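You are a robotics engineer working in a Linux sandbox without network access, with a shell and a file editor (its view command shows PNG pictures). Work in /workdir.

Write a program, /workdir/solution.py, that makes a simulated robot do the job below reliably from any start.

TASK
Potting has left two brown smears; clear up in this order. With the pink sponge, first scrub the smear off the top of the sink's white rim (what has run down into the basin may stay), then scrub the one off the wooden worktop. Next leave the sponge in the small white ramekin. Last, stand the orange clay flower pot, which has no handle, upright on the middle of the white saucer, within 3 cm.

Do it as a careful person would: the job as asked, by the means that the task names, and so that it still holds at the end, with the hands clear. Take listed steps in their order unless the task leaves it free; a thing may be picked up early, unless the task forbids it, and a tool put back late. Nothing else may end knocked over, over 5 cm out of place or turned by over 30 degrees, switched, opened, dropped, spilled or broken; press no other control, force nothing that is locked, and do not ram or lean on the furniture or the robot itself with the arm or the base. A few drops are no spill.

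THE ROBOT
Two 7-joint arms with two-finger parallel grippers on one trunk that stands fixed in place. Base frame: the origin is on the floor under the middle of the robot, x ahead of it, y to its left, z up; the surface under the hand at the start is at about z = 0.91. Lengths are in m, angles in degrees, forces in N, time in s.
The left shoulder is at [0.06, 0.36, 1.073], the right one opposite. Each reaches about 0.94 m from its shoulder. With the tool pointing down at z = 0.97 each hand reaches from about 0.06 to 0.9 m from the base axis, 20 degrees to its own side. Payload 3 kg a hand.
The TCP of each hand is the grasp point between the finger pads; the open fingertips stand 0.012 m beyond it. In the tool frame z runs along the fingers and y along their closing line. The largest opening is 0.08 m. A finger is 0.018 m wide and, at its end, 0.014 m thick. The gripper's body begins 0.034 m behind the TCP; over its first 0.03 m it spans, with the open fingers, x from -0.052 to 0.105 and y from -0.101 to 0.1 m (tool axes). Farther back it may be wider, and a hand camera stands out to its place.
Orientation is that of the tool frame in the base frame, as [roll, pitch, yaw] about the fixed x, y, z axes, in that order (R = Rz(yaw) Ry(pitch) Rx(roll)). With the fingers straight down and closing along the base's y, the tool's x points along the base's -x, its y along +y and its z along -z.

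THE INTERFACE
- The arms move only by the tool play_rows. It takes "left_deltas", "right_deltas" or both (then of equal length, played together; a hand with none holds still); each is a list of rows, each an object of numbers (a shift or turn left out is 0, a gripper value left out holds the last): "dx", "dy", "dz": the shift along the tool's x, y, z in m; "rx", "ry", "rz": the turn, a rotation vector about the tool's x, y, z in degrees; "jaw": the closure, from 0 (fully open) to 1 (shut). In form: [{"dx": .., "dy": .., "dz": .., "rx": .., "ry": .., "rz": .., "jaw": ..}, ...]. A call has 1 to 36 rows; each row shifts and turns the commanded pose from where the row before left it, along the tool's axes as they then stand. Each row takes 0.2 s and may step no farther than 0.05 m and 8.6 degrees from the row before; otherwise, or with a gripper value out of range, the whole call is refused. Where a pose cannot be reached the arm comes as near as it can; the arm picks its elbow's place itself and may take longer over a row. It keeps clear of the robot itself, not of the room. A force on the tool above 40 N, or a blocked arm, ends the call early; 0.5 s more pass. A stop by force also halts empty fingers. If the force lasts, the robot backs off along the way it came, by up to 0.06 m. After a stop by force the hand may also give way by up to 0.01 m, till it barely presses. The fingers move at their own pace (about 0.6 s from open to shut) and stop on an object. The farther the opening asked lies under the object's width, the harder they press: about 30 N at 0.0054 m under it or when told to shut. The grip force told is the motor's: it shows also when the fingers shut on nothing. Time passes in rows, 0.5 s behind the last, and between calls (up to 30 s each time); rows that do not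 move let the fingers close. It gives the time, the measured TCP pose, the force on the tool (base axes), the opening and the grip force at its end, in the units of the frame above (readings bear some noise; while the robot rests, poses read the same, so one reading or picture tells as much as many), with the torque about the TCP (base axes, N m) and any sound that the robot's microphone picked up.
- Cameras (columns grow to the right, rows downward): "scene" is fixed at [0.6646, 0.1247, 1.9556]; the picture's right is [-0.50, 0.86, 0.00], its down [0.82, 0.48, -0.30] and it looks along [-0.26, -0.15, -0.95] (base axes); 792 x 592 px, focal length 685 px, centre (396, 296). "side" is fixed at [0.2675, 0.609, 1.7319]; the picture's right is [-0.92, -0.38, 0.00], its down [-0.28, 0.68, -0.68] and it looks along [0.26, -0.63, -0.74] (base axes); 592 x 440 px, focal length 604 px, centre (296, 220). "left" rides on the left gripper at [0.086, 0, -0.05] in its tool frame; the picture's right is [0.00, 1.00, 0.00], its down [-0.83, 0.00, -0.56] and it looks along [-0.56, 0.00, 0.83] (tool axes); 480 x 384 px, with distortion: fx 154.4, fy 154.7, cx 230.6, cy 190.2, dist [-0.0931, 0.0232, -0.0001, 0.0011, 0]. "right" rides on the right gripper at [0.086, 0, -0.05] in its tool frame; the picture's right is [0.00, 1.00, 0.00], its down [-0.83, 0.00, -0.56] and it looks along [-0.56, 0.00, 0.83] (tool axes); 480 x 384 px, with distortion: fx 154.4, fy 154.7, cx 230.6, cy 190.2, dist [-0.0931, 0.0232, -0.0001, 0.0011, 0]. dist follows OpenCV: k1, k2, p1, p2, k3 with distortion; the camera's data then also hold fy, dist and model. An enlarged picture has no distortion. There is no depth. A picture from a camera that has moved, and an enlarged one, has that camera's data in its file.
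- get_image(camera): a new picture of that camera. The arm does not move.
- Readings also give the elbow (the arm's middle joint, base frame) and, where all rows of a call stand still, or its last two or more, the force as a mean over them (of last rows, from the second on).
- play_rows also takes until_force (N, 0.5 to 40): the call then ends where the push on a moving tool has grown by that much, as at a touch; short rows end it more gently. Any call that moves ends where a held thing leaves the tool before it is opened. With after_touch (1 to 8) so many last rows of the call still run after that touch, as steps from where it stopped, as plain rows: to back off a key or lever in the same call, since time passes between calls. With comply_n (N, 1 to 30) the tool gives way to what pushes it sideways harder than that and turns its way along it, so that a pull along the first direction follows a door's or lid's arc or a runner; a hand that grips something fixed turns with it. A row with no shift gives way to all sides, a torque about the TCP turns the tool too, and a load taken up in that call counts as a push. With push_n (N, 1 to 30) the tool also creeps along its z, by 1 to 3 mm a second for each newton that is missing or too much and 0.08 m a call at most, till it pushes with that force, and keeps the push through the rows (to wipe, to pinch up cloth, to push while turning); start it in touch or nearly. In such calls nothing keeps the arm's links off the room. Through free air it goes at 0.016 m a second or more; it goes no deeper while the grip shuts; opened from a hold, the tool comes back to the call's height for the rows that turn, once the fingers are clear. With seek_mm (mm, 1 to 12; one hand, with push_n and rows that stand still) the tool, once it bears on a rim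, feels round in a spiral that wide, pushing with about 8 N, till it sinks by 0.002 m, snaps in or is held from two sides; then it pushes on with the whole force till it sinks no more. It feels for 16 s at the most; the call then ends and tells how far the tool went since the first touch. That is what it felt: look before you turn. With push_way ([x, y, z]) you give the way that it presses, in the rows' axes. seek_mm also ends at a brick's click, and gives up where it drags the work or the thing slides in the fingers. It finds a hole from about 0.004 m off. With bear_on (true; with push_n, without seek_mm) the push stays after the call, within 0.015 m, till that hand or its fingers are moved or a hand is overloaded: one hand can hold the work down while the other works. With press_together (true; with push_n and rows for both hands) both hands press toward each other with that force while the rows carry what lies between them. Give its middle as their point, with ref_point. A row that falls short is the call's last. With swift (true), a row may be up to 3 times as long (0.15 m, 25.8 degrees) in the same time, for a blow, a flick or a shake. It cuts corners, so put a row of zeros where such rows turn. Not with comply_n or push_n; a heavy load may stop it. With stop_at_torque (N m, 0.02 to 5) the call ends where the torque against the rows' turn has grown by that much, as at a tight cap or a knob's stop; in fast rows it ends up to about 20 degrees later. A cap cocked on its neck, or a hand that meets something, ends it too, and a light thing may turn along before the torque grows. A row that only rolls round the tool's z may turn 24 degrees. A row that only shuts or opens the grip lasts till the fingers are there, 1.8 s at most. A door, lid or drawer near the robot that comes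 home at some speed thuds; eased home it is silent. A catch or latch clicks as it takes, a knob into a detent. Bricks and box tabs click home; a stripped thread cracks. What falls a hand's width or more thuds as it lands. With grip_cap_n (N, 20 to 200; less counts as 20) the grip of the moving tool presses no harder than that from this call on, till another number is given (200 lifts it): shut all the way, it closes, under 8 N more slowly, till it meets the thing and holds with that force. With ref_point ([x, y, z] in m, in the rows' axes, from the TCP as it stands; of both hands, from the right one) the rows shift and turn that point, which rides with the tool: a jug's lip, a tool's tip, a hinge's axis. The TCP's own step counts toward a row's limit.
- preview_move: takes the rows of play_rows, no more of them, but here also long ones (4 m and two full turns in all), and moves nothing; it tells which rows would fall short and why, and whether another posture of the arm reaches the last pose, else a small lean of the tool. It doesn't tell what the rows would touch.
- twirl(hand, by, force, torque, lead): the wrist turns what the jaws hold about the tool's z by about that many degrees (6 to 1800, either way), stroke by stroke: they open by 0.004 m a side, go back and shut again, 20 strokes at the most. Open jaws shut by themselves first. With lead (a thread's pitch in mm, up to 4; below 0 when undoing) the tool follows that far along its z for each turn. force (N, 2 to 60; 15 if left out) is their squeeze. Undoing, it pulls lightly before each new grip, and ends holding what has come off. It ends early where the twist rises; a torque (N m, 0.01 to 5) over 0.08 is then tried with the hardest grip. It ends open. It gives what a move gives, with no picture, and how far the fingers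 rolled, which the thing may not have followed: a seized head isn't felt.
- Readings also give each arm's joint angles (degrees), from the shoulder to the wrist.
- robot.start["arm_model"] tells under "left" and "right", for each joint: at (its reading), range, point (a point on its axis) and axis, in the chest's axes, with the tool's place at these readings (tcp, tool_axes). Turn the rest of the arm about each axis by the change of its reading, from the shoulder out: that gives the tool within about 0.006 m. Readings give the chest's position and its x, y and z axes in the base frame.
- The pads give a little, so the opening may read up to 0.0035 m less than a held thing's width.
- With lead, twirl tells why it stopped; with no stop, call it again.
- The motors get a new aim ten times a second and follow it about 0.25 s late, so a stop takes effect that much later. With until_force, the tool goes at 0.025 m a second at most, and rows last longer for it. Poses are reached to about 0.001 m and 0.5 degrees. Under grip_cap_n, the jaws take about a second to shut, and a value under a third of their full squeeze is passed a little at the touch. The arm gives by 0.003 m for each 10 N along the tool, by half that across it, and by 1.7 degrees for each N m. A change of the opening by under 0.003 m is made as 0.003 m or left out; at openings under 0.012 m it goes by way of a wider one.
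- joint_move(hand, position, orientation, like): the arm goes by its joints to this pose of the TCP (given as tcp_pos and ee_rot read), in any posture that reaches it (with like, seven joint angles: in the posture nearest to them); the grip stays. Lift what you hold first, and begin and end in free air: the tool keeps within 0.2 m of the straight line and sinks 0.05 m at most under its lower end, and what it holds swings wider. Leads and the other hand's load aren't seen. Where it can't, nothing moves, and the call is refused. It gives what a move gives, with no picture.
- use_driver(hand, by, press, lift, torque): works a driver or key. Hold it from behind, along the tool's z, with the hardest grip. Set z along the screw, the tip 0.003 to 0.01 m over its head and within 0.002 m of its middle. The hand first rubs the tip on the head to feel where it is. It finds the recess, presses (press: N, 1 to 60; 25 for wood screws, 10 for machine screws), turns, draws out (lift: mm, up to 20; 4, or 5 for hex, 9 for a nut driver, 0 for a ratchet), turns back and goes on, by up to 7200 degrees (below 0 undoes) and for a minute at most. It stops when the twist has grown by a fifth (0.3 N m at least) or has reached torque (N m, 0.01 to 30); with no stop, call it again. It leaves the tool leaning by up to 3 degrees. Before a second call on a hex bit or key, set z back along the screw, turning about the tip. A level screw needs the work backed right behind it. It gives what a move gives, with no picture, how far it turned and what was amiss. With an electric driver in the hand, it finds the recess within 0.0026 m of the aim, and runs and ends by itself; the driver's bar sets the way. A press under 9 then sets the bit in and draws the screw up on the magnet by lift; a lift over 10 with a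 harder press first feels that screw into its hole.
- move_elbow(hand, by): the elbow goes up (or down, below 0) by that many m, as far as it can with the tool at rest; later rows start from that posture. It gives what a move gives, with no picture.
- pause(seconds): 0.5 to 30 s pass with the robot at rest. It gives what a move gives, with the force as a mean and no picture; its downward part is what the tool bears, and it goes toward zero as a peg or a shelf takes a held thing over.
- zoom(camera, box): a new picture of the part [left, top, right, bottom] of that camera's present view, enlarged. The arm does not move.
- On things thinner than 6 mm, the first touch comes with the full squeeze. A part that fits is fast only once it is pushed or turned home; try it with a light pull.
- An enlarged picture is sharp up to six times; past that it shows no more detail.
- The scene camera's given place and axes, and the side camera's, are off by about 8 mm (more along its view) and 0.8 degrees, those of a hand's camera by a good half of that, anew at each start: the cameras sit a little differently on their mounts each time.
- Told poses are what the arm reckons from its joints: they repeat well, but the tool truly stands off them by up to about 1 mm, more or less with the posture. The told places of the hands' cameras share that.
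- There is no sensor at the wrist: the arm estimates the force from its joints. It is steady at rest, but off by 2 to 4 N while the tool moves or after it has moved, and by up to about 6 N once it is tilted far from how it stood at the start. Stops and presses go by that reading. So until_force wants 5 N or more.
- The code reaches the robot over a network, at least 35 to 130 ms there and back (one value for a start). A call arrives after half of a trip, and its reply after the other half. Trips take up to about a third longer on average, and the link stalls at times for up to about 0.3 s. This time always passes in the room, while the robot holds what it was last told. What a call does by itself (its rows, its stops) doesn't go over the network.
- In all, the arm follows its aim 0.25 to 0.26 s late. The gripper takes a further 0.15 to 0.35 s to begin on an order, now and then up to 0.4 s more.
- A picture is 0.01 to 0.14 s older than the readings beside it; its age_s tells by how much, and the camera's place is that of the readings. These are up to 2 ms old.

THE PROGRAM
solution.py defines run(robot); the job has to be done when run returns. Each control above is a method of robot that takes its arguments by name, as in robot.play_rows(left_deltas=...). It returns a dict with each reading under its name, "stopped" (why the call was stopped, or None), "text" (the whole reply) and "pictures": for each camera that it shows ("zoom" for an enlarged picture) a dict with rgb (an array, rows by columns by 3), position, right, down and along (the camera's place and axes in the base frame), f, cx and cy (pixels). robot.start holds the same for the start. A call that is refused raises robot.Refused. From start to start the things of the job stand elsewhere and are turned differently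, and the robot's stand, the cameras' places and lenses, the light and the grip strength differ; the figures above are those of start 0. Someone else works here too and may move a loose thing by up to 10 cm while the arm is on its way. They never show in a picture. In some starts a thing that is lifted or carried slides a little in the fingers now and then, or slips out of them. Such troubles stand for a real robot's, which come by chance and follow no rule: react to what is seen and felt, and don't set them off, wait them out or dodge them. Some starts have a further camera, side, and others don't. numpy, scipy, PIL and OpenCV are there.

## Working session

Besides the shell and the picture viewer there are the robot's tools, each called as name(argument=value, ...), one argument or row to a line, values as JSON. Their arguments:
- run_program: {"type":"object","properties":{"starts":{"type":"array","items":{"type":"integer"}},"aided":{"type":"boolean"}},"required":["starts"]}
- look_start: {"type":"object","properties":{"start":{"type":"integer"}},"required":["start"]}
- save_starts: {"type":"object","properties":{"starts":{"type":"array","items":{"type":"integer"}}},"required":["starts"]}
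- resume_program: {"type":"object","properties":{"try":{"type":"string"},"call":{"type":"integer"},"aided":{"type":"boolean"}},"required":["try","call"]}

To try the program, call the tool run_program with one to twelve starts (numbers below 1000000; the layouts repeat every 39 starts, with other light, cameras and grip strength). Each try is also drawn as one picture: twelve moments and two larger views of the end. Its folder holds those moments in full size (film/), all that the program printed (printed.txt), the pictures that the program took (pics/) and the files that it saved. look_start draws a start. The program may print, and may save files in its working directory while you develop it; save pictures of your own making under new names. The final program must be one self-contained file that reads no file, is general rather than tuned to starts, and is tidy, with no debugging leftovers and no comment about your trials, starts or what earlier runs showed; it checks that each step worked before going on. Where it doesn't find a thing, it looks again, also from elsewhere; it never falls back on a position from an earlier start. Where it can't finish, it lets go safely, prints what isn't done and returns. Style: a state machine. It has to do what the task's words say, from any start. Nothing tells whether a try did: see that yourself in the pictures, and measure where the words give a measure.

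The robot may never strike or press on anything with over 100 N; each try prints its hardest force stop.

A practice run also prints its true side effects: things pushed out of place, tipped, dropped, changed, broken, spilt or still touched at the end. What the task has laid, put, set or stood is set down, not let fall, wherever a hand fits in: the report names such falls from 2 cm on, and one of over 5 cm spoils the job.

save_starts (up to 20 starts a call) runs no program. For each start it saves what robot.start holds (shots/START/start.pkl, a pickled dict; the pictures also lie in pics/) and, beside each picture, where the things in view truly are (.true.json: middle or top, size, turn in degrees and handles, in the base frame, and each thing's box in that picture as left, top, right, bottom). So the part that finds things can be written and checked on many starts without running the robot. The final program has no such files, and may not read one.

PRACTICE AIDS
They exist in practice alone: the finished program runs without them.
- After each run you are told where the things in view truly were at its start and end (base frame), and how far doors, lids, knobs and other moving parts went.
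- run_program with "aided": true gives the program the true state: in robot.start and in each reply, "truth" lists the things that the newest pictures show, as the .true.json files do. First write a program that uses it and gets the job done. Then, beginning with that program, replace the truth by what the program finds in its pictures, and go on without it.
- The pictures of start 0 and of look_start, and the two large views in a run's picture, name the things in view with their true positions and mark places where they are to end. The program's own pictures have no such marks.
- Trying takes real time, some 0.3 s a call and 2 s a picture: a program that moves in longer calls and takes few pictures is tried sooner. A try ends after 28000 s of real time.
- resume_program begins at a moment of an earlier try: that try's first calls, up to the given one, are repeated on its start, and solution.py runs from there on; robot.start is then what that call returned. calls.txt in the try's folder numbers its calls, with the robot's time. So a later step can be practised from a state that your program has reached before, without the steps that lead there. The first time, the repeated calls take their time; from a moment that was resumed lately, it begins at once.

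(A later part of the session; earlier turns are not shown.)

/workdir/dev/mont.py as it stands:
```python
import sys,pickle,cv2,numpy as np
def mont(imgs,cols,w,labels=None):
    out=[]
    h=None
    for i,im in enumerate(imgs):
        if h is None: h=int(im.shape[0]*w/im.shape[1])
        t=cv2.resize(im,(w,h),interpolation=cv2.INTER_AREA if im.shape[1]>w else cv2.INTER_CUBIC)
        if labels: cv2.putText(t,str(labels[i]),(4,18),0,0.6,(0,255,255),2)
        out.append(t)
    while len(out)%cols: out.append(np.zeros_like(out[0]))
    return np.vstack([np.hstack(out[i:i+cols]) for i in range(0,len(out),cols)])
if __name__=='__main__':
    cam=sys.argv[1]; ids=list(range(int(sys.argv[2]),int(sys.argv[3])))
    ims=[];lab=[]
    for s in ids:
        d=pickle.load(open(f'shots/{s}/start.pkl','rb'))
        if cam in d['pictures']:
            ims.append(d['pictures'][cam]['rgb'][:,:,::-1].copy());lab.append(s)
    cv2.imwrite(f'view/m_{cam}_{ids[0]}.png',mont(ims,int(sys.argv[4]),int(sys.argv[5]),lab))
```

View /workdir/view/z.png

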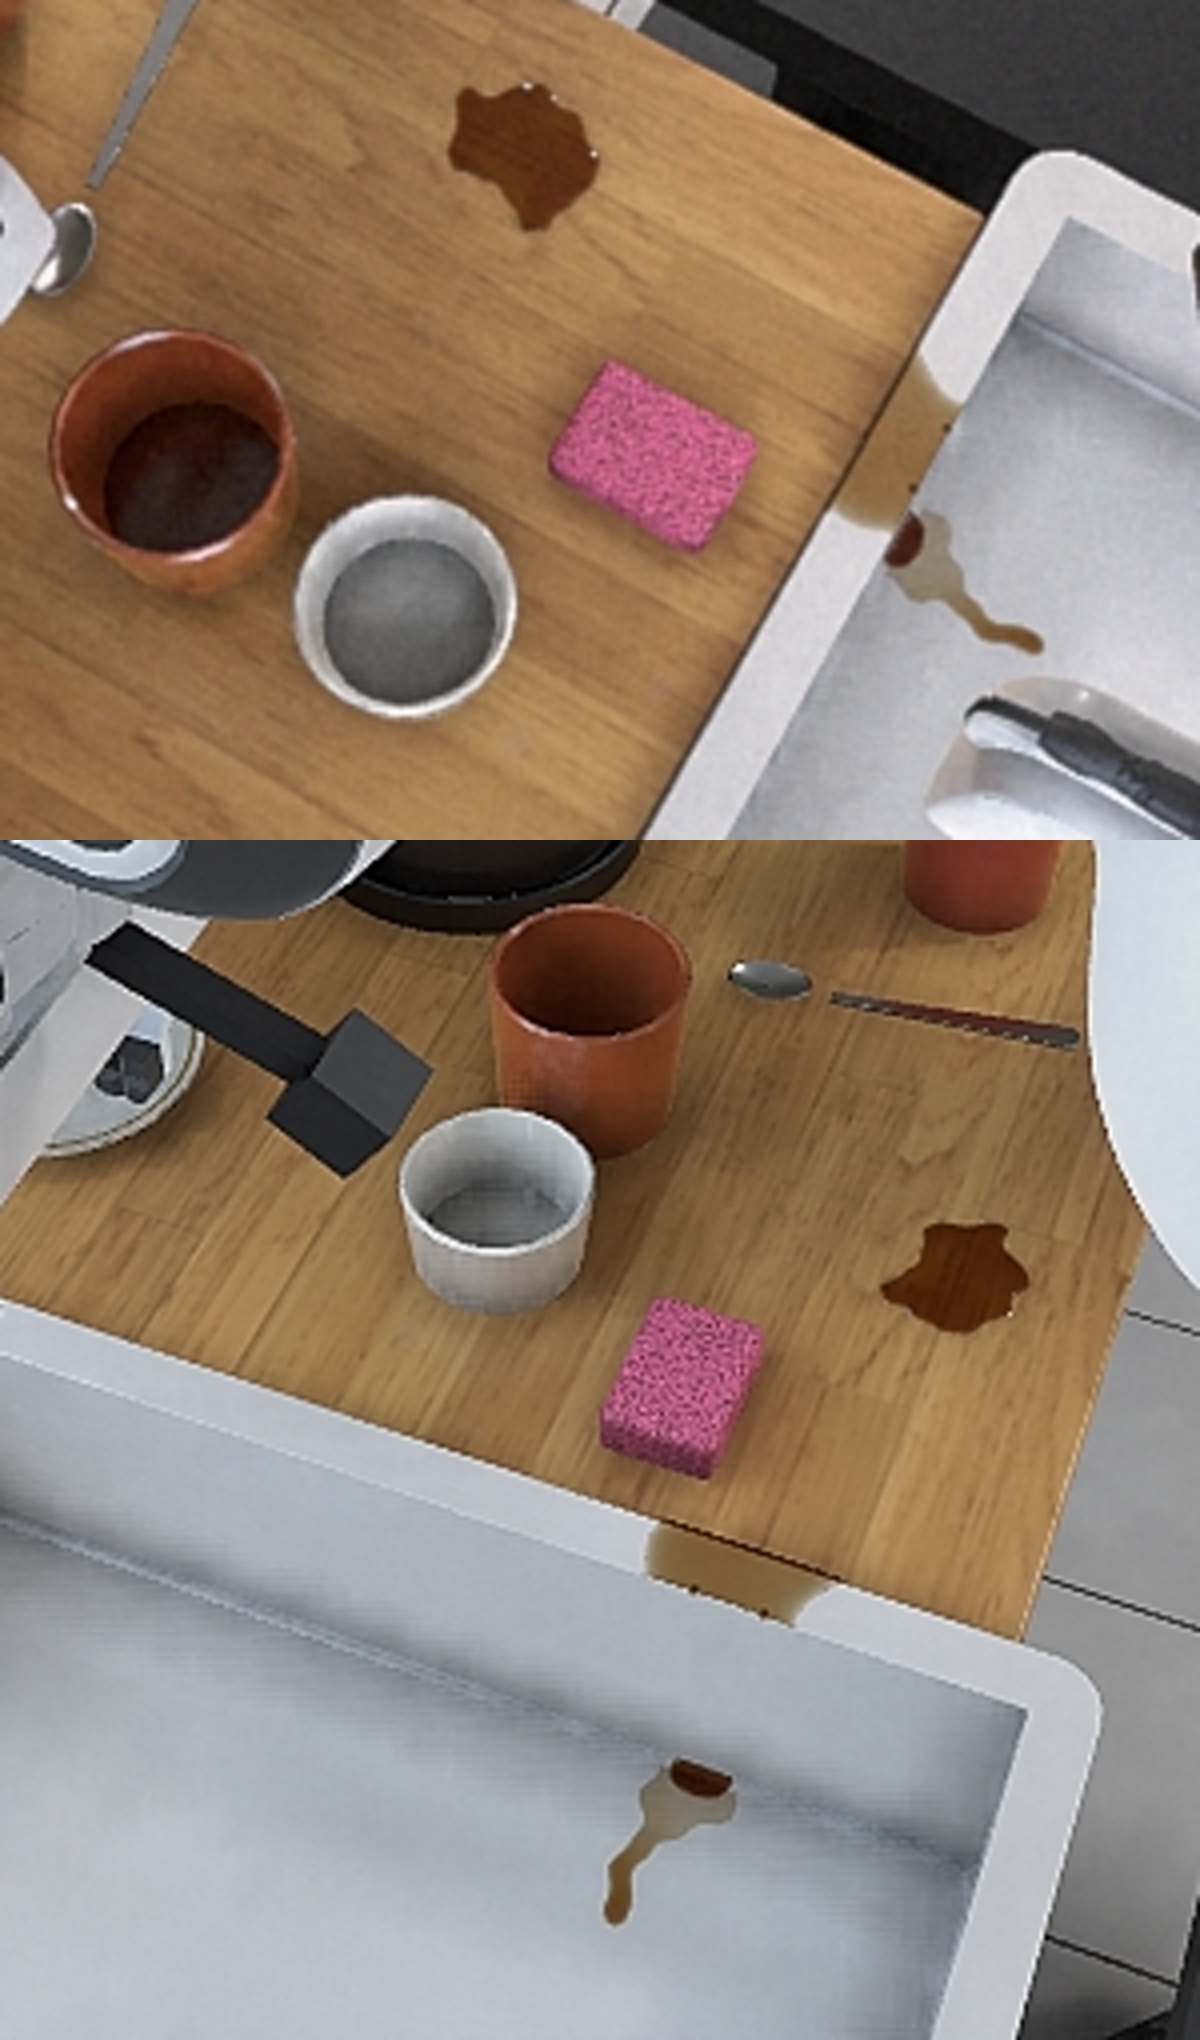

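View /workdir/view/m_scene_18.png

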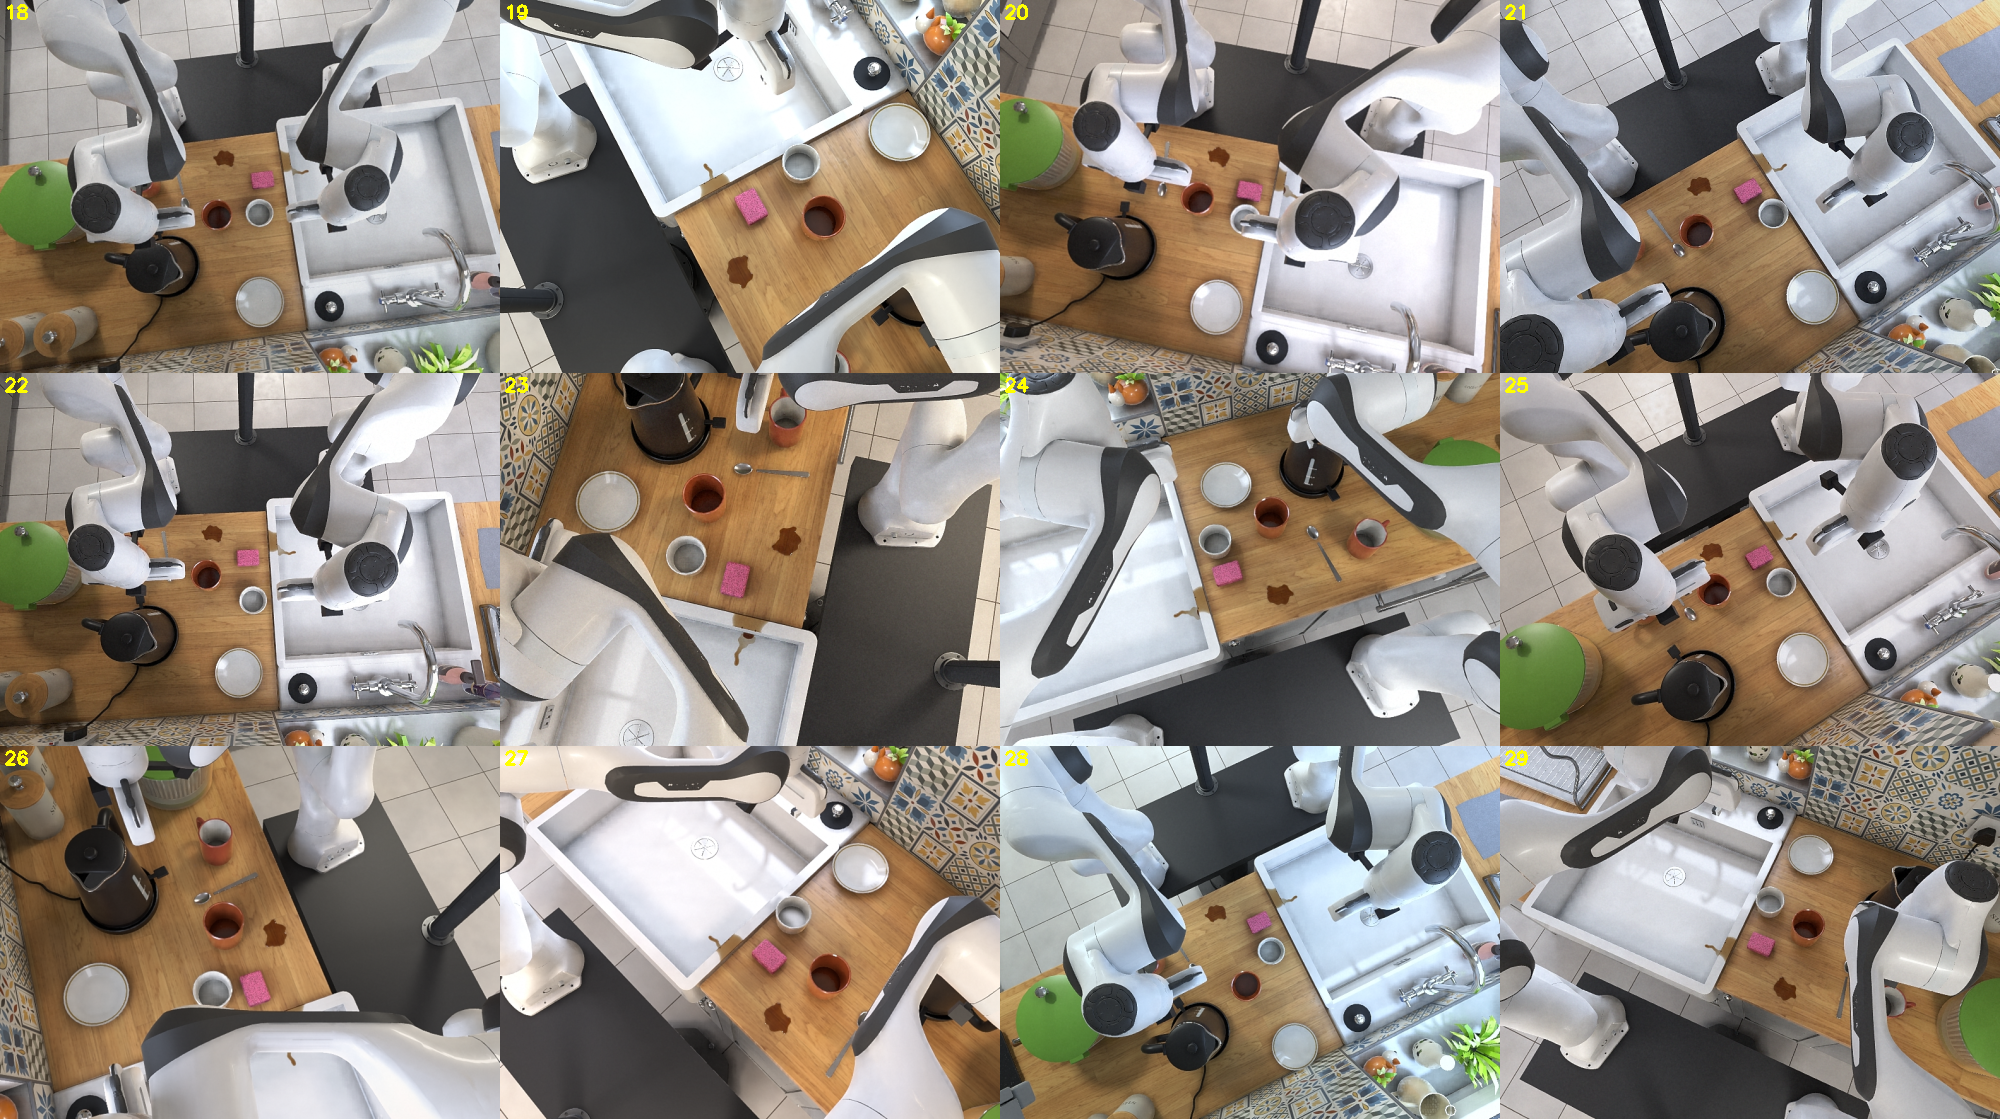

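View /workdir/view/m_side_0.png

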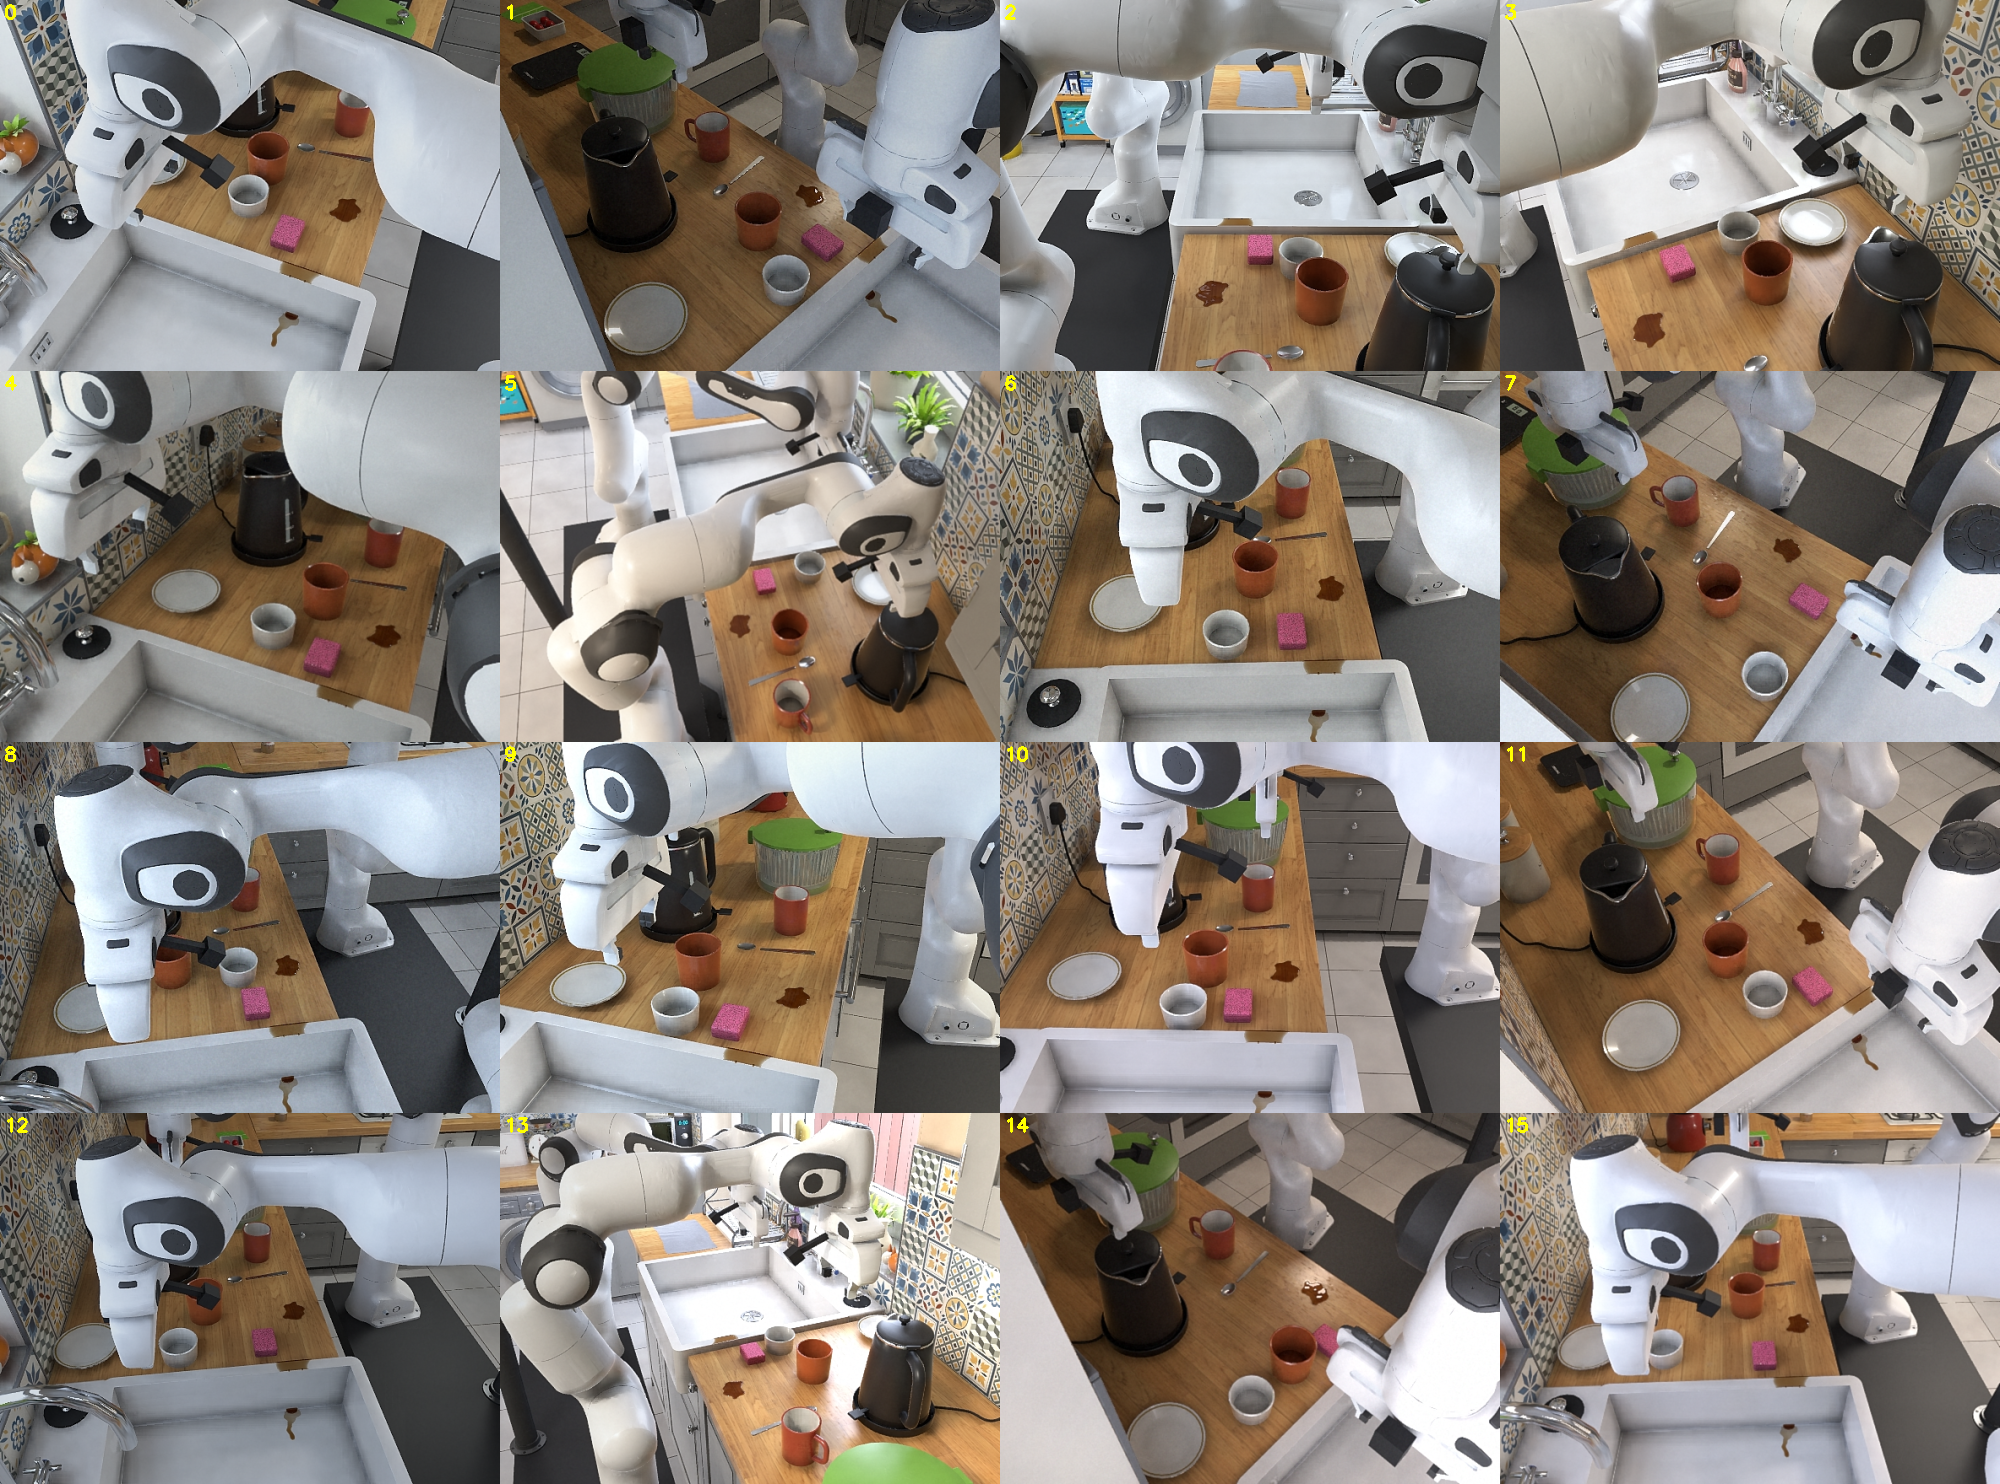

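```bash
cd /workdir; cat > dev/lib0.py <<'E'
import numpy as np, cv2, pickle, json
from scipy.spatial.transform import Rotation as Rot
np.set_printoptions(precision=4,suppress=True,linewidth=160)
def down(yaw=0.,pitch=0.,roll=0.):
    base=np.diag([-1.,1,-1])
    return Rot.from_euler('z',yaw,degrees=True).as_matrix()@base@Rot.from_euler('yx',[pitch,roll],degrees=True).as_matrix()
class B:
    def __init__(s,robot):
        s.r=robot; s.last=robot.start; s.n=0; s.log=[]
    def pose(s,h):
        return np.array(s.last[h+'_tcp_pos']),Rot.from_euler('xyz',s.last[h+'_ee_rot'],degrees=True).as_matrix()
    def rows(s,p,R,way,step=.04,ang=8):
        rows=[]
        for w in way:
            q,Q=np.array(w[0],float),w[1] if len(w)>1 and w[1] is not None else R
            rv=Rot.from_matrix(R.T@Q).as_rotvec()
            n=int(max(1,np.ceil(np.linalg.norm(q-p)/step),np.ceil(np.degrees(np.linalg.norm(rv))/ang)))
            dR=Rot.from_rotvec(rv/n).as_matrix(); d=(q-p)/n
            for i in range(n):
                t=R.T@d; r=np.degrees(rv/n)
                rows.append(dict(dx=t[0],dy=t[1],dz=t[2],rx=r[0],ry=r[1],rz=r[2])); R=R@dR
            p=q
        return [{k:float(v) for k,v in r.items()} for r in rows]
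    def play(s,h,rows,tag='',**kw):
        for i in range(0,len(rows),36):
            s.last=s.r.play_rows(**{h+'_deltas':rows[i:i+36]},**kw)
            if s.last['stopped']: break
        s.show(h,tag); return s.last
    def show(s,h,tag=''):
        l=s.last
        print(tag,h,'t',l['clock'],l[h+'_tcp_pos'],l[h+'_ee_rot'],'F',l[h+'_force'],'M',l[h+'_moment'],'op',l[h+'_opening'],l[h+'_grip_force'],'STOP' if l['stopped'] else '',l['stopped'] or '')
    def go(s,h,p,R=None,step=.04,tag='go',jaw=None,**kw):
        rows=s.rows(*s.pose(h),[(p,R)],step)
        if jaw is not None: rows[0]['jaw']=jaw
        return s.play(h,rows,tag,**kw)
    def jaw(s,h,opening,**kw):
        return s.play(h,[{'jaw':float(np.clip(1-opening/.08,0,1))},{},{}],'jaw',**kw)
    def keep(s,r,name,tag):
        p=r['pictures'][name]; s.n+=1
        print('pic',s.n,tag,name)
        pickle.dump(dict(pic=p,read={k:v for k,v in r.items() if k!='pictures'}),open(f'p{s.n:02d}_{tag}.pkl','wb'))
        if 'left_tcp_pos' in r: s.last=r
        return p
    def pic(s,cam,tag=''):
        return s.keep(s.r.get_image(camera=cam),cam,tag+'_'+cam)
    def zoom_at(s,cam,P,half,tag=''):
        c=s.r.start['pictures'][cam]
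        if cam in('left','right'):
            p,R=s.pose(cam); pos=p+R@[.086,0,-.05]; A=np.array([[0,1,0],[-.8275,0,-.5615],[-.5615,0,.8275]])@R.T
        else: pos=c['position']; A=np.array([c['right'],c['down'],c['along']])
        v=A@(np.array(P)-pos); u=np.array([c['cx'],c['cy']])+c['f']*v[:2]/v[2]; hw=c['f']*half/v[2]
        H,W=c['rgb'].shape[:2]; hh=hw*H/W
        u[0]=np.clip(u[0],hw,W-hw);u[1]=np.clip(u[1],hh,H-hh)
        return s.keep(s.r.zoom(camera=cam,box=[int(u[0]-hw),int(u[1]-hh),int(u[0]+hw),int(u[1]+hh)]),'zoom',tag+'_z'+cam)
    def truth(s,name,r=None):
        t=(r or s.last).get('truth')
        if isinstance(t,dict): t=t.get('things',t)
        for x in t or []:
            if x['name']==name: return x
E
cat > dev/e1.py <<'E'
def run(robot):
    b=B(robot)
    print(robot.start.keys()); print(str(robot.start['truth'])[:600])
    r=b.go('right',[.45,-.30,1.2],down(0))
    print(r.keys()); print(r['text'])
    b.go('left',[.40,.12,1.10],down(0))
    b.pic('left','a'); b.pic('scene','a')
    print(b.last.keys())
    p=b.zoom_at('left',[.43,.03,.92],.15,'a'); print({k:(v.shape if k=='rgb' else v) for k,v in p.items()})
    # look at the left hand from the right hand
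    b.go('left',[.42,.12,1.15],down(0))
    b.go('right',[.42,-.2,1.19],down(90,-50))
    b.pic('right','hand'); b.zoom_at('right',[.42,.12,1.2],.17,'hand')
    b.go('left',[.42,.12,1.15],down(-90))
    b.zoom_at('right',[.42,.12,1.2],.17,'hand2')
    b.go('right',[.45,-.30,1.2],down(0))
    b.go('left',[.5,.115,1.0],down(90),jaw=1.0)
    for P in ([.47,.115],[.32,.115],[.33,.04]):
        b.go('left',[*P,.96],down(90))
        b.go('left',[*P,.90],until_force=6,step=.004,tag='touch')
        b.play('left',[{},{},{}],'rest')
        b.go('left',[*P,.97])
    b.pic('left','closed')
    b.go('left',[.4,.15,1.1],down(0))
E
cat dev/lib0.py dev/e1.py > solution.py
```

```text
(no output)
```

run_program(
  starts=[0],
  aided=true,
)

```text
start 0: the program ran to its end; ended at 39 s after 27 calls; force stops 1, the hardest at 40 N; side effects: none; picture: runs/003_start0/film.png
truly, at the start (base frame, m): pink sponge middle [0.43, 0.03, 0.923]; ramekin middle [0.533, -0.02, 0.933], turned 178.0 degrees; flower pot middle [0.53, -0.12, 0.95], turned -90.0 degrees; saucer middle [0.765, -0.041, 0.92], turned 99.0 degrees; kettle lid middle [0.655, -0.287, 1.125], turned to -0.0 degrees (shut 0.0, open 82.0); kettle middle [0.645, -0.313, 1.024], turned -110.0 degrees; tap spout middle [0.762, 0.395, 1.175], turned to 0.0 degrees (shut -50.0, open 50.0); kettle switch middle [0.546, -0.302, 0.948], turned to 0.0 degrees (shut 0.0, open 14.0); kettle base middle [0.656, -0.283, 0.921], turned -110.0 degrees; red mug middle [0.406, -0.348, 0.956], turned -70.0 degrees; long spoon middle [0.41, -0.23, 0.913], turned -82.0 degrees; kettle plug middle [0.871, -0.4, 1.114], turned -90.0 degrees; kettle socket switch middle [0.879, -0.426, 1.149], turned to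 9.0 degrees (shut -9.0, open 9.0); cold tap middle [0.83, 0.324, 0.97], turned to 0.0 degrees (shut 0.0, open 90.0); kettle cord middle [0.837, -0.381, 0.963]; salad spinner lid middle [0.438, -0.59, 1.051], turned to -0.0 degrees (shut 0.0, open 100.0)
truly, at the end (base frame, m): pink sponge middle [0.43, 0.03, 0.923]; ramekin middle [0.533, -0.02, 0.933], turned 178.0 degrees; flower pot middle [0.53, -0.12, 0.95], turned -90.0 degrees; saucer middle [0.765, -0.041, 0.92], turned 99.0 degrees; kettle lid middle [0.655, -0.287, 1.125], turned to -0.0 degrees (shut 0.0, open 82.0); red mug middle [0.406, -0.348, 0.956], turned -70.0 degrees; kettle switch middle [0.546, -0.302, 0.948], turned to 0.0 degrees (shut 0.0, open 14.0); kettle middle [0.645, -0.313, 1.024], turned -110.0 degrees; long spoon middle [0.41, -0.23, 0.913], turned -82.0 degrees; salad spinner lid middle [0.438, -0.59, 1.051], turned to -0.0 degrees (shut 0.0, open 100.0); kettle base middle [0.656, -0.283, 0.921], turned -110.0 degrees; salad spinner basket middle [0.44, -0.59, 0.968], turned to -0.0 degrees (shut 0.0, open 360.0); salad spinner middle [0.446, -0.599, 0.98], turned -90.0 degrees; kettle plug middle [0.871, -0.4, 1.114], turned -90.0 degrees; tap spout middle [0.762, 0.395, 1.175], turned to 0.0 degrees (shut -50.0, open 50.0)
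truly, parts that move: kettle lid turns from 0 (shut) to 82 (open) degrees: -0 at the start, -0 to -0 on the way, -0 at the end; tap spout turns from -50 (shut) to 50 (open) degrees: 0 at the start, 0 to 0 on the way, 0 at the end; kettle switch turns from 0 (shut) to 14 (open) degrees: 0 at the start, 0 to 0 on the way, 0 at the end; kettle socket switch turns from -9 (shut) to 9 (open) degrees: 9 at the start, 9 to 9 on the way, 9 at the end; cold tap turns from 0 (shut) to 90 (open) degrees: 0 at the start, 0 to 0 on the way, 0 at the end; salad spinner lid turns from 0 (shut) to 100 (open) degrees: -0 at the start, -0 to -0 on the way, -0 at the end; salad spinner basket turns from 0 (shut) to 360 (open) degrees: -0 at the start, -0 to -0 on the way, -0 at the end
 3.3] M [-0.21, -0.03, -0.16] op 0.08 0.0  
pic 4 hand_right right
pic 5 hand_zright zoom
go left t 10.9 [0.4202, 0.1194, 1.15] [-180.0, -0.1, 89.7] F [-0.6, 0.6, 0.1] M [-0.18, -0.12, -0.14] op 0.08 0.1  
pic 6 hand2_zright zoom
go right t 14.1 [0.4501, -0.3002, 1.1993] [179.9, -0.2, -179.9] F [-0.5, 0.4, 1.1] M [-0.16, -0.01, -0.1] op 0.08 0.0  
go left t 19.3 [0.5001, 0.1148, 0.9995] [180.0, -0.2, -89.8] F [-0.3, -0.2, 0.6] M [-0.12, 0.14, 0.06] op 0.0 21.2  
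go left t 20.3 [0.4698, 0.115, 0.9612] [-179.8, -0.2, -90.1] F [0.4, 0.5, 0.2] M [-0.19, -0.01, -0.13] op 0.0 21.4  
touch left t 22.2 [0.4709, 0.1153, 0.9423] [-179.9, -0.2, -90.0] F [1.4, 0.6, -0.3] M [-0.23, 0.15, -0.12] op 0.01 0.2 STOP stopped in row 7 (left hand): the force on the tool passed its limit at 40 N (the readings are from after the stop); the commanded pose is now the measured one
rest left t 23.4 [0.4707, 0.1147, 0.9426] [-179.9, -0.2, -90.1] F [1.5, 0.6, -0.3] M [-0.19, 0.16, -0.12] op 0.0 0.0  
go left t 24.2 [0.4708, 0.1151, 0.9694] [-179.9, -0.3, -90.0] F [1.3, 0.4, -0.4] M [-0.1, 0.23, -0.02] op 0.0 0.0  
go left t 25.6 [0.3187, 0.1156, 0.96] [-179.7, -0.2, -90.0] F [0.7, -0.2, 0.4] M [0.08, 0.1, -0.06] op 0.0 0.0  
touch left t 27.5 [0.3191, 0.1158, 0.9424] [180.0, -0.1, -90.1] F [-0.3, 0.8, 0.3] M [-0.03, 0.01, -0.09] op 0.0 0.1 STOP stopped in row 7 (left hand): the force on the tool changed by as much as was asked; the commanded pose now lies on the row's line, as far along as the tool got
rest left t 28.7 [0.3196, 0.1151, 0.9425] [-179.9, -0.2, -90.1] F [-0.1, 1.2, 0.6] M [-0.11, 0.03, -0.15] op 0.0 0.0  
go left t 29.5 [0.3202, 0.1154, 0.9701] [180.0, 0.1, -90.1] F [-0.3, 1.4, 0.5] M [-0.37, 0.19, -0.02] op 0.0 0.0  
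go left t 30.4 [0.3291, 0.0396, 0.9603] [179.9, 0.4, -90.1] F [-0.1, 0.5, 1.9] M [-0.21, 0.09, -0.2] op 0.0 0.0  
touch left t 33.4 [0.3302, 0.0401, 0.9223] [180.0, 0.2, -90.1] F [-0.3, 1.1, 1.7] M [-0.23, -0.06, -0.13] op 0.0 0.0 STOP stopped in row 12 (left hand): the force on the tool changed by as much as was asked; the commanded pose now lies on the row's line, as far along as the tool got
rest left t 34.6 [0.3303, 0.0399, 0.9223] [180.0, 0.2, -90.1] F [-0.2, 0.5, 1.0] M [-0.23, -0.04, -0.15] op 0.0 0.1  
go left t 35.6 [0.3304, 0.04, 0.9698] [180.0, 0.1, -90.1] F [0.4, 0.9, -0.4] M [-0.19, 0.1, -0.06] op 0.0 0.0  
pic 7 closed_left left
go left t 38.6 [0.3998, 0.1503, 1.0996] [-179.5, -0.1, 179.9] F [0.1, -0.4, 0.6] M [-0.08, 0.0, -0.15] op 0.0 0.2
```

```bash
cd /workdir; ls runs/003_start0 runs/003_start0/pics; head -c 5000 runs/003_start0/printed.txt; cat runs/003_start0/calls.txt | head -12
```

```text
runs/003_start0:
calls.txt
film
film.png
p01_a_left.pkl
p02_a_scene.pkl
p03_a_zleft.pkl
p04_hand_right.pkl
p05_hand_zright.pkl
p06_hand2_zright.pkl
p07_closed_left.pkl
pics
printed.txt
solution.py

runs/003_start0/pics:
000_left.json
000_left.png
000_right.json
000_right.png
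000_scene.json
000_scene.png
000_side.json
000_side.png
003_left.json
003_left.png
004_scene.json
004_scene.png
005_zoom.json
005_zoom.png
008_right.json
008_right.png
009_zoom.json
009_zoom.png
012_zoom.json
012_zoom.png
030_left.json
030_left.png
dict_keys(['stopped', 'text', 'clock', 'left_tcp_pos', 'left_ee_rot', 'left_force', 'left_moment', 'left_opening', 'left_grip_force', 'left_joint angles', 'left_elbow', 'right_tcp_pos', 'right_ee_rot', 'right_force', 'right_moment', 'right_opening', 'right_grip_force', 'right_joint angles', 'right_elbow', 'chest position', 'chest axes', 'truth', 'pictures', 'arm_model'])
[{'name': 'pink sponge', 'centre': [0.43, 0.03, 0.923], 'corners': [[0.453, -0.003, 0.924], [0.453, 0.063, 0.924], [0.407, 0.063, 0.924], [0.407, -0.003, 0.924]], 'top_z': 0.935}, {'name': 'ramekin', 'centre': [0.533, -0.02, 0.933], 'size': [0.084, 0.084, 0.045], 'yaw': 178.0, 'tilt': 0, 'foot_top_z': [0.91, 0.955]}, {'name': 'flower pot', 'centre': [0.53, -0.12, 0.95], 'size': [0.09, 0.09, 0.08], 'yaw': -90.0, 'tilt': 0, 'foot_top_z': [0.91, 0.99]}, {'name': 'saucer', 'centre': [0.765, -0.041, 0.92], 'size': [0.14, 0.14, 0.021], 'yaw': 99.0, 'tilt': 0, 'foot_top_z': [0.91, 0.931]}, {'name': '
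go right t 1.4 [0.4497, -0.3002, 1.1995] [179.9, 0.1, -180.0] F [-0.1, -0.4, 1.8] M [0.03, -0.07, -0.02] op 0.08 0.1  
dict_keys(['stopped', 'text', 'clock', 'left_tcp_pos', 'left_ee_rot', 'left_force', 'left_moment', 'left_opening', 'left_grip_force', 'left_joint angles', 'left_elbow', 'right_tcp_pos', 'right_ee_rot', 'right_force', 'right_moment', 'right_opening', 'right_grip_force', 'right_joint angles', 'right_elbow', "right joints allow a turn about the tool's z of", 'chest position', 'chest axes', 'truth', 'pictures'])
clock: 1.4
left_tcp_pos: [0.5449, 0.2633, 1.2496]
left_ee_rot: [-180.0, 0.0, 180.0]
left_force: [1.0, 0.1, 0.1]
left_moment: [-0.04, 0.15, -0.01]
left_opening: 0.08
left_grip_force: 0.0
left_joint angles: [5.7, -11.5, 5.0, 105.1, 1.0, 86.4, 10.5]
left_elbow: [0.0771, 0.351, 1.3991]
right_tcp_pos: [0.4497, -0.3002, 1.1995]
right_ee_rot: [179.9, 0.1, -180.0]
right_force: [-0.1, -0.4, 1.8]
right_moment: [0.03, -0.07, -0.02]
right_opening: 0.08
right_grip_force: 0.1
right_joint angles: [8.3, -30.0, 0.2, 129.4, 0.2, 80.4, 8.5]
right_elbow: [-0.026, -0.372, 1.3881]
right joints allow a turn about the tool's z of: [170.0, -280.0]
chest position: [0.0001, 0.0, 1.073]
chest axes: [[1.0, 0.0, -0.0002], [0.0, 1.0, -0.0001], [0.0002, 0.0001, 1.0]]
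go left t 3.4 [0.3992, 0.1198, 1.1003] [179.9, 0.1, -179.9] F [0.0, 0.1, -0.6] M [-0.16, 0.09, 0.0] op 0.08 0.1  
pic 1 a_left left
pic 2 a_scene scene
dict_keys(['stopped', 'text', 'clock', 'left_tcp_pos', 'left_ee_rot', 'left_force', 'left_moment', 'left_opening', 'left_grip_force', 'left_joint angles', 'left_elbow', 'right_tcp_pos', 'right_ee_rot', 'right_force', 'right_moment', 'right_opening', 'right_grip_force', 'right_joint angles', 'right_elbow', "left joints allow a turn about the tool's z of", 'chest position', 'chest axes', 'truth', 'pictures'])
pic 3 a_zleft zoom
{'position': array([0.3132, 0.119 , 1.1511]), 'right': array([0.001 , 1.    , 0.0002]), 'down': array([ 0.8272, -0.0009,  0.562 ]), 'along': array([ 0.562 , -0.0004, -0.8272]), 'f': 374.3, 'cx': 389.7, 'cy': 247.6, 'age_s': 0.052, 'rgb': (384, 480, 3)}
go left t 4.6 [0.4207, 0.1209, 1.15] [-180.0, 0.0, 180.0] F [0.3, -0.3, 0.6] M [0.02, 0.03, -0.1] op 0.08 0.0  
go right t 7.8 [0.4195, -0.1999, 1.1906] [-179.8, 49.9, -89.7] F [-0.7, -1.3, 3.3] M [-0.21, -0.03, -0.16] op 0.08 0.0  
pic 4 hand_right right
pic 5 hand_zright zoom
go left t 10.9 [0.4202, 0.1194, 1.15] [-180.0, -0.1, 89.7] F [-0.6, 0.6, 0.1] M [-0.18, -0.12, -0.14] op 0.08 0.1  
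pic 6 hand2_zright zoom
go right t 14.1 [0.4501, -0.3002, 1.1993] [179.9, -0.2, -179.9] F [-0.5, 0.4, 1.1] M [-0.16, -0.01, -0.1] op 0.08 0.0  
go left t 19.3 [0.5001, 0.1148, 0.9995] [180.0, -0.2, -89.8] F [-0.3, -0.2, 0.6] M [-0.12, 0.14, 0.06] op 0.0 21.2  
go left t 20.3 [0.4698, 0.115, 0.9612] [-179.8, -0.2, -90.1] F [0.4, 0.5, 0.2] M [-0.19, -0.01, -0.13] op 0.0 21.4  
touch left t 22.2 [0.4709, 0.1153, 0.9423] [-179.9, -0.2, -90.0] F [1.4, 0.6, -0.3] M [-0.23, 0.15, -0.12] op 0.01 0.2 STOP stopped in row 7 (left hand): the force on the tool passed its limit at 40 N (the readings are from after the stop); the commanded pose is now the measured one
rest left t 23.4 [0.4707, 0.1147, 0.9426] [-179.9, -0.2, -90.1] F [1.5, 0.6, -0.3] M [-0.19, 0.16, -0.12] op 0.0 0.0  
go left t 24.2 [0.4708, 0.1151, 0.9694] [-179.9, -0.3, -90.0] F [1.3, 0.4, -0.4] M [-0.1, 0.23, -0.02] op 0.0 0.0  
go left t 25.6 [0.3187, 0.1156, 0.96] [-179.7, -0.2, -90.0] F [0.7, -0.2, 0.4] M [0.08, 0.1, -0.06] op 0.0 0.0  
touch left t 27.5 [0.3191, 0.1158, 0.9424] [180.0, -0.1, -90.1] F [-0.3, 0.8, 0.3] M [-0.03, 0.01, -0.09] op 0.0 0.1 STOP stopped in row 7 (left hand): the force on the tool changed by as much as was asked; the commanded pose now lies on the row's line, as far along as the tool got
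rest left t 28.7 [0.3196, 0.1151, 0.9425] [-179.9, -0.2, -90.1] F [-0.1, 1.2, 0.6] M [-0.11, 0.03, -0.15] op 0.0 0.0  
go left t 29.5 [0.3202, 0.1154, 0.9701] [180.0, 0.1, -90.1] F [-0.3, 1.4, 0.5] M [-0.37, 0.19, -0.02] op 01 1.4 s play_rows
2 3.4 s play_rows
3 3.4 s get_image
4 3.5 s get_image
5 3.6 s zoom
6 4.6 s play_rows
7 7.8 s play_rows
8 7.8 s get_image
9 7.9 s zoom
10 10.9 s play_rows
11 10.9 s zoom
12 14.1 s play_rows
```

```bash
cd /workdir; cat > dev/v.py <<'E'
import sys,cv2,glob
sys.path.insert(0,'dev')
from mont import mont
# usage: v.py cols width files...
fs=sys.argv[3:]
ims=[]
for f in fs:
    if f.endswith('.pkl'):
        import pickle
        ims.append(pickle.load(open(f,'rb'))['pic']['rgb'][:,:,::-1].copy())
    else: ims.append(cv2.imread(f))
cv2.imwrite('view/v.png',mont(ims,int(sys.argv[1]),int(sys.argv[2]),[f.split('/')[-1][:-4] for f in fs]))
E
python3 dev/v.py 3 660 runs/003_start0/pics/{003_left,005_zoom,030_left,008_right,009_zoom,012_zoom}.png
```

```text
(no output)
```

View /workdir/view/v.png

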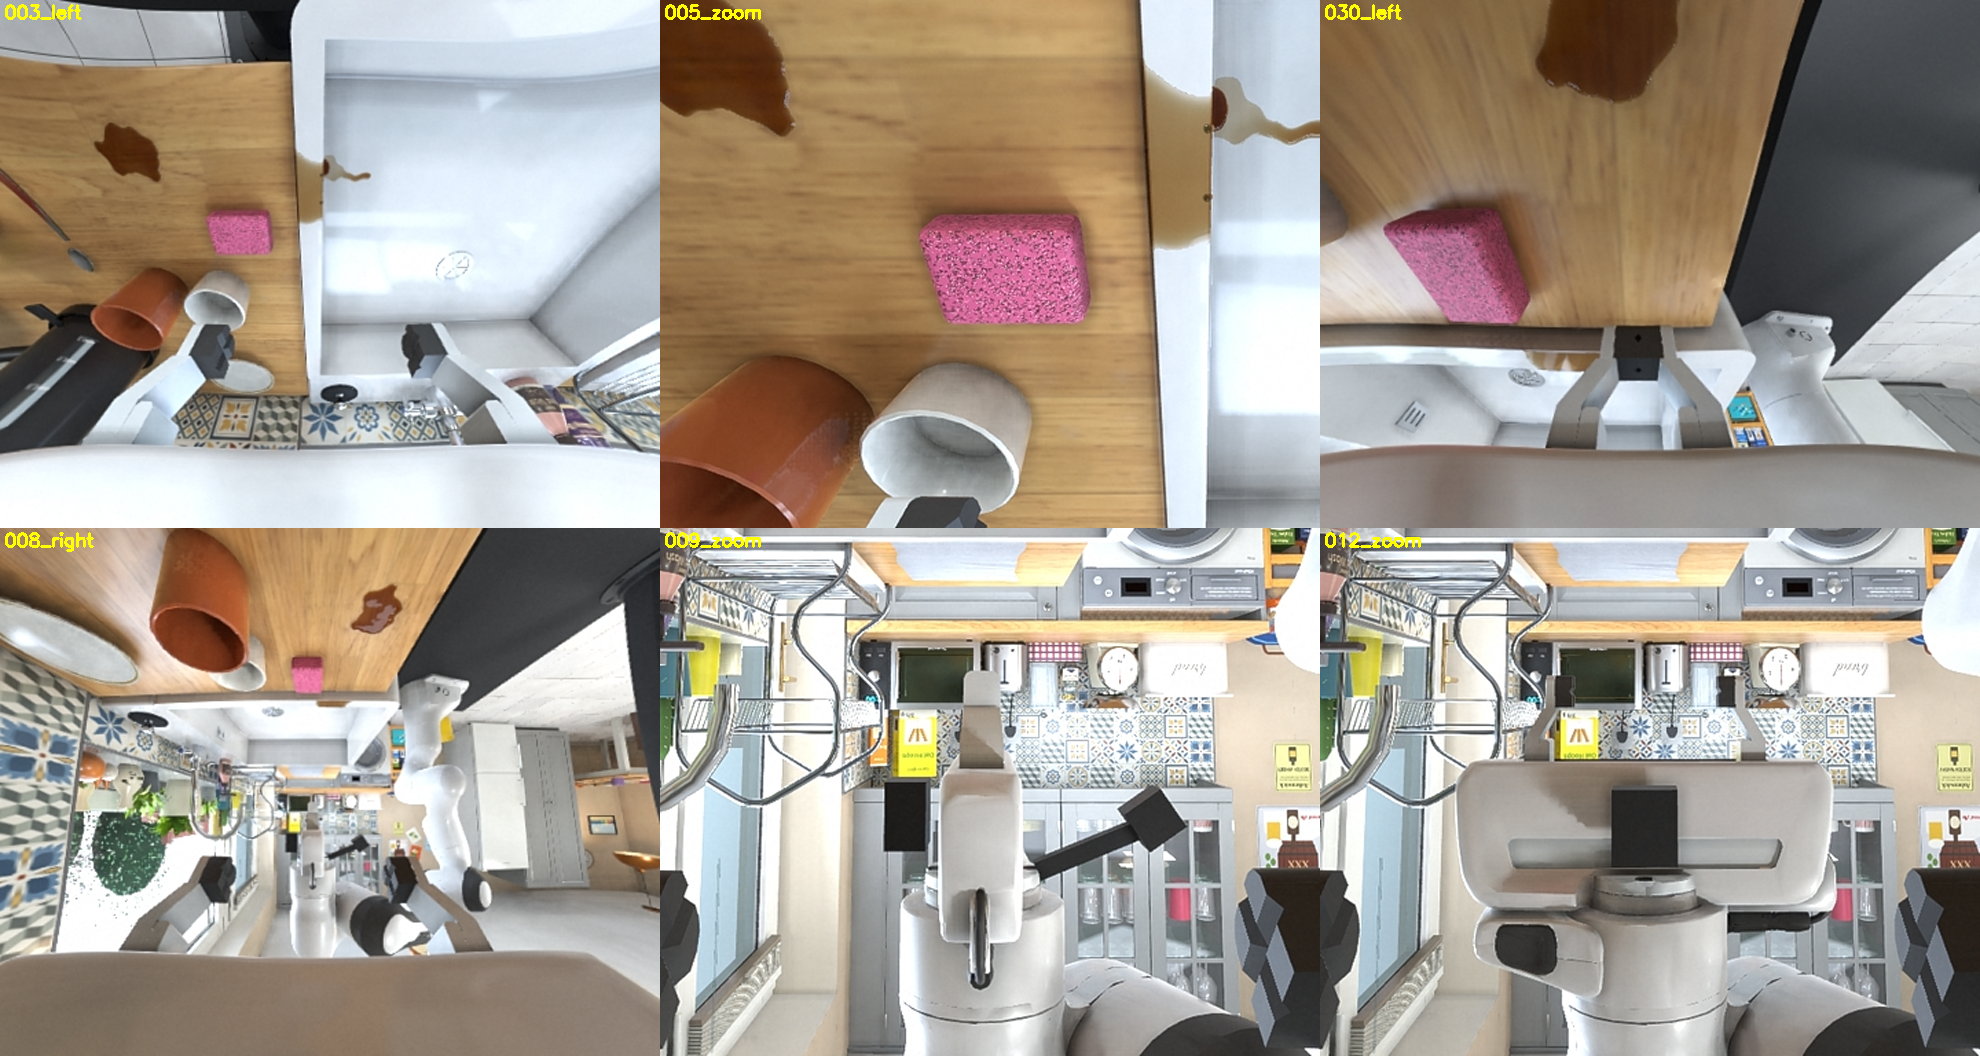

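```bash
cd /workdir; cat > dev/e2.py <<'E'
def run(robot):
    b=B(robot); h='left'
    b.go('right',[.45,-.30,1.2],down(0))
    b.go('right',[.33,-.2,1.05],down(75,-25))
    Y=down(-90)
    b.go(h,[.43,.10,1.10],Y)
    b.go(h,[.43,.03,1.02],Y)
    b.go(h,[.43,.03,.933],Y,step=.02)
    for o in (.046,.042,.038,.034,.030):
        b.jaw(h,o)
    b.zoom_at(h,[.43,.03,.925],.06,'grip'); print(b.truth('pink sponge'))
    b.go(h,[.43,.03,.99],Y,step=.02)
    b.zoom_at('right',[.43,.03,.98],.07,'lift'); print(b.truth('pink sponge'))
    b.go(h,[.40,.114,.965],Y,step=.02)
    for z in (.955,.953,.951,.949,.947):
        b.go(h,[.40,.114,z],Y,step=.002); b.play(h,[{},{},{}],'rest')
    b.zoom_at('right',[.40,.114,.94],.07,'press'); print(b.truth('pink sponge'))
    for k in range(3):
        p,R=b.pose(h)
        way=[([.44,.114,p[2]],Y),([.36,.114,p[2]],Y),([.40,.114,p[2]],Y)]
        b.play(h,b.rows(p,R,way,step=.0101),'scrub',push_n=8)
        print(b.last['text'][-300:])
        b.go(h,[.40,.114,.99],Y,step=.02)
        b.go(h,[.40,.16,1.02],Y)
        b.zoom_at(h,[.40,.114,.93],.08,'after'); print(b.truth('pink sponge'))
        b.go(h,[.40,.114,.965],Y,step=.02)
        b.go(h,[.40,.114,.952],Y,step=.004)
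    b.go(h,[.40,.114,1.02],Y,step=.02)
E
cat dev/lib0.py dev/e2.py > solution.py
```

```text
(no output)
```

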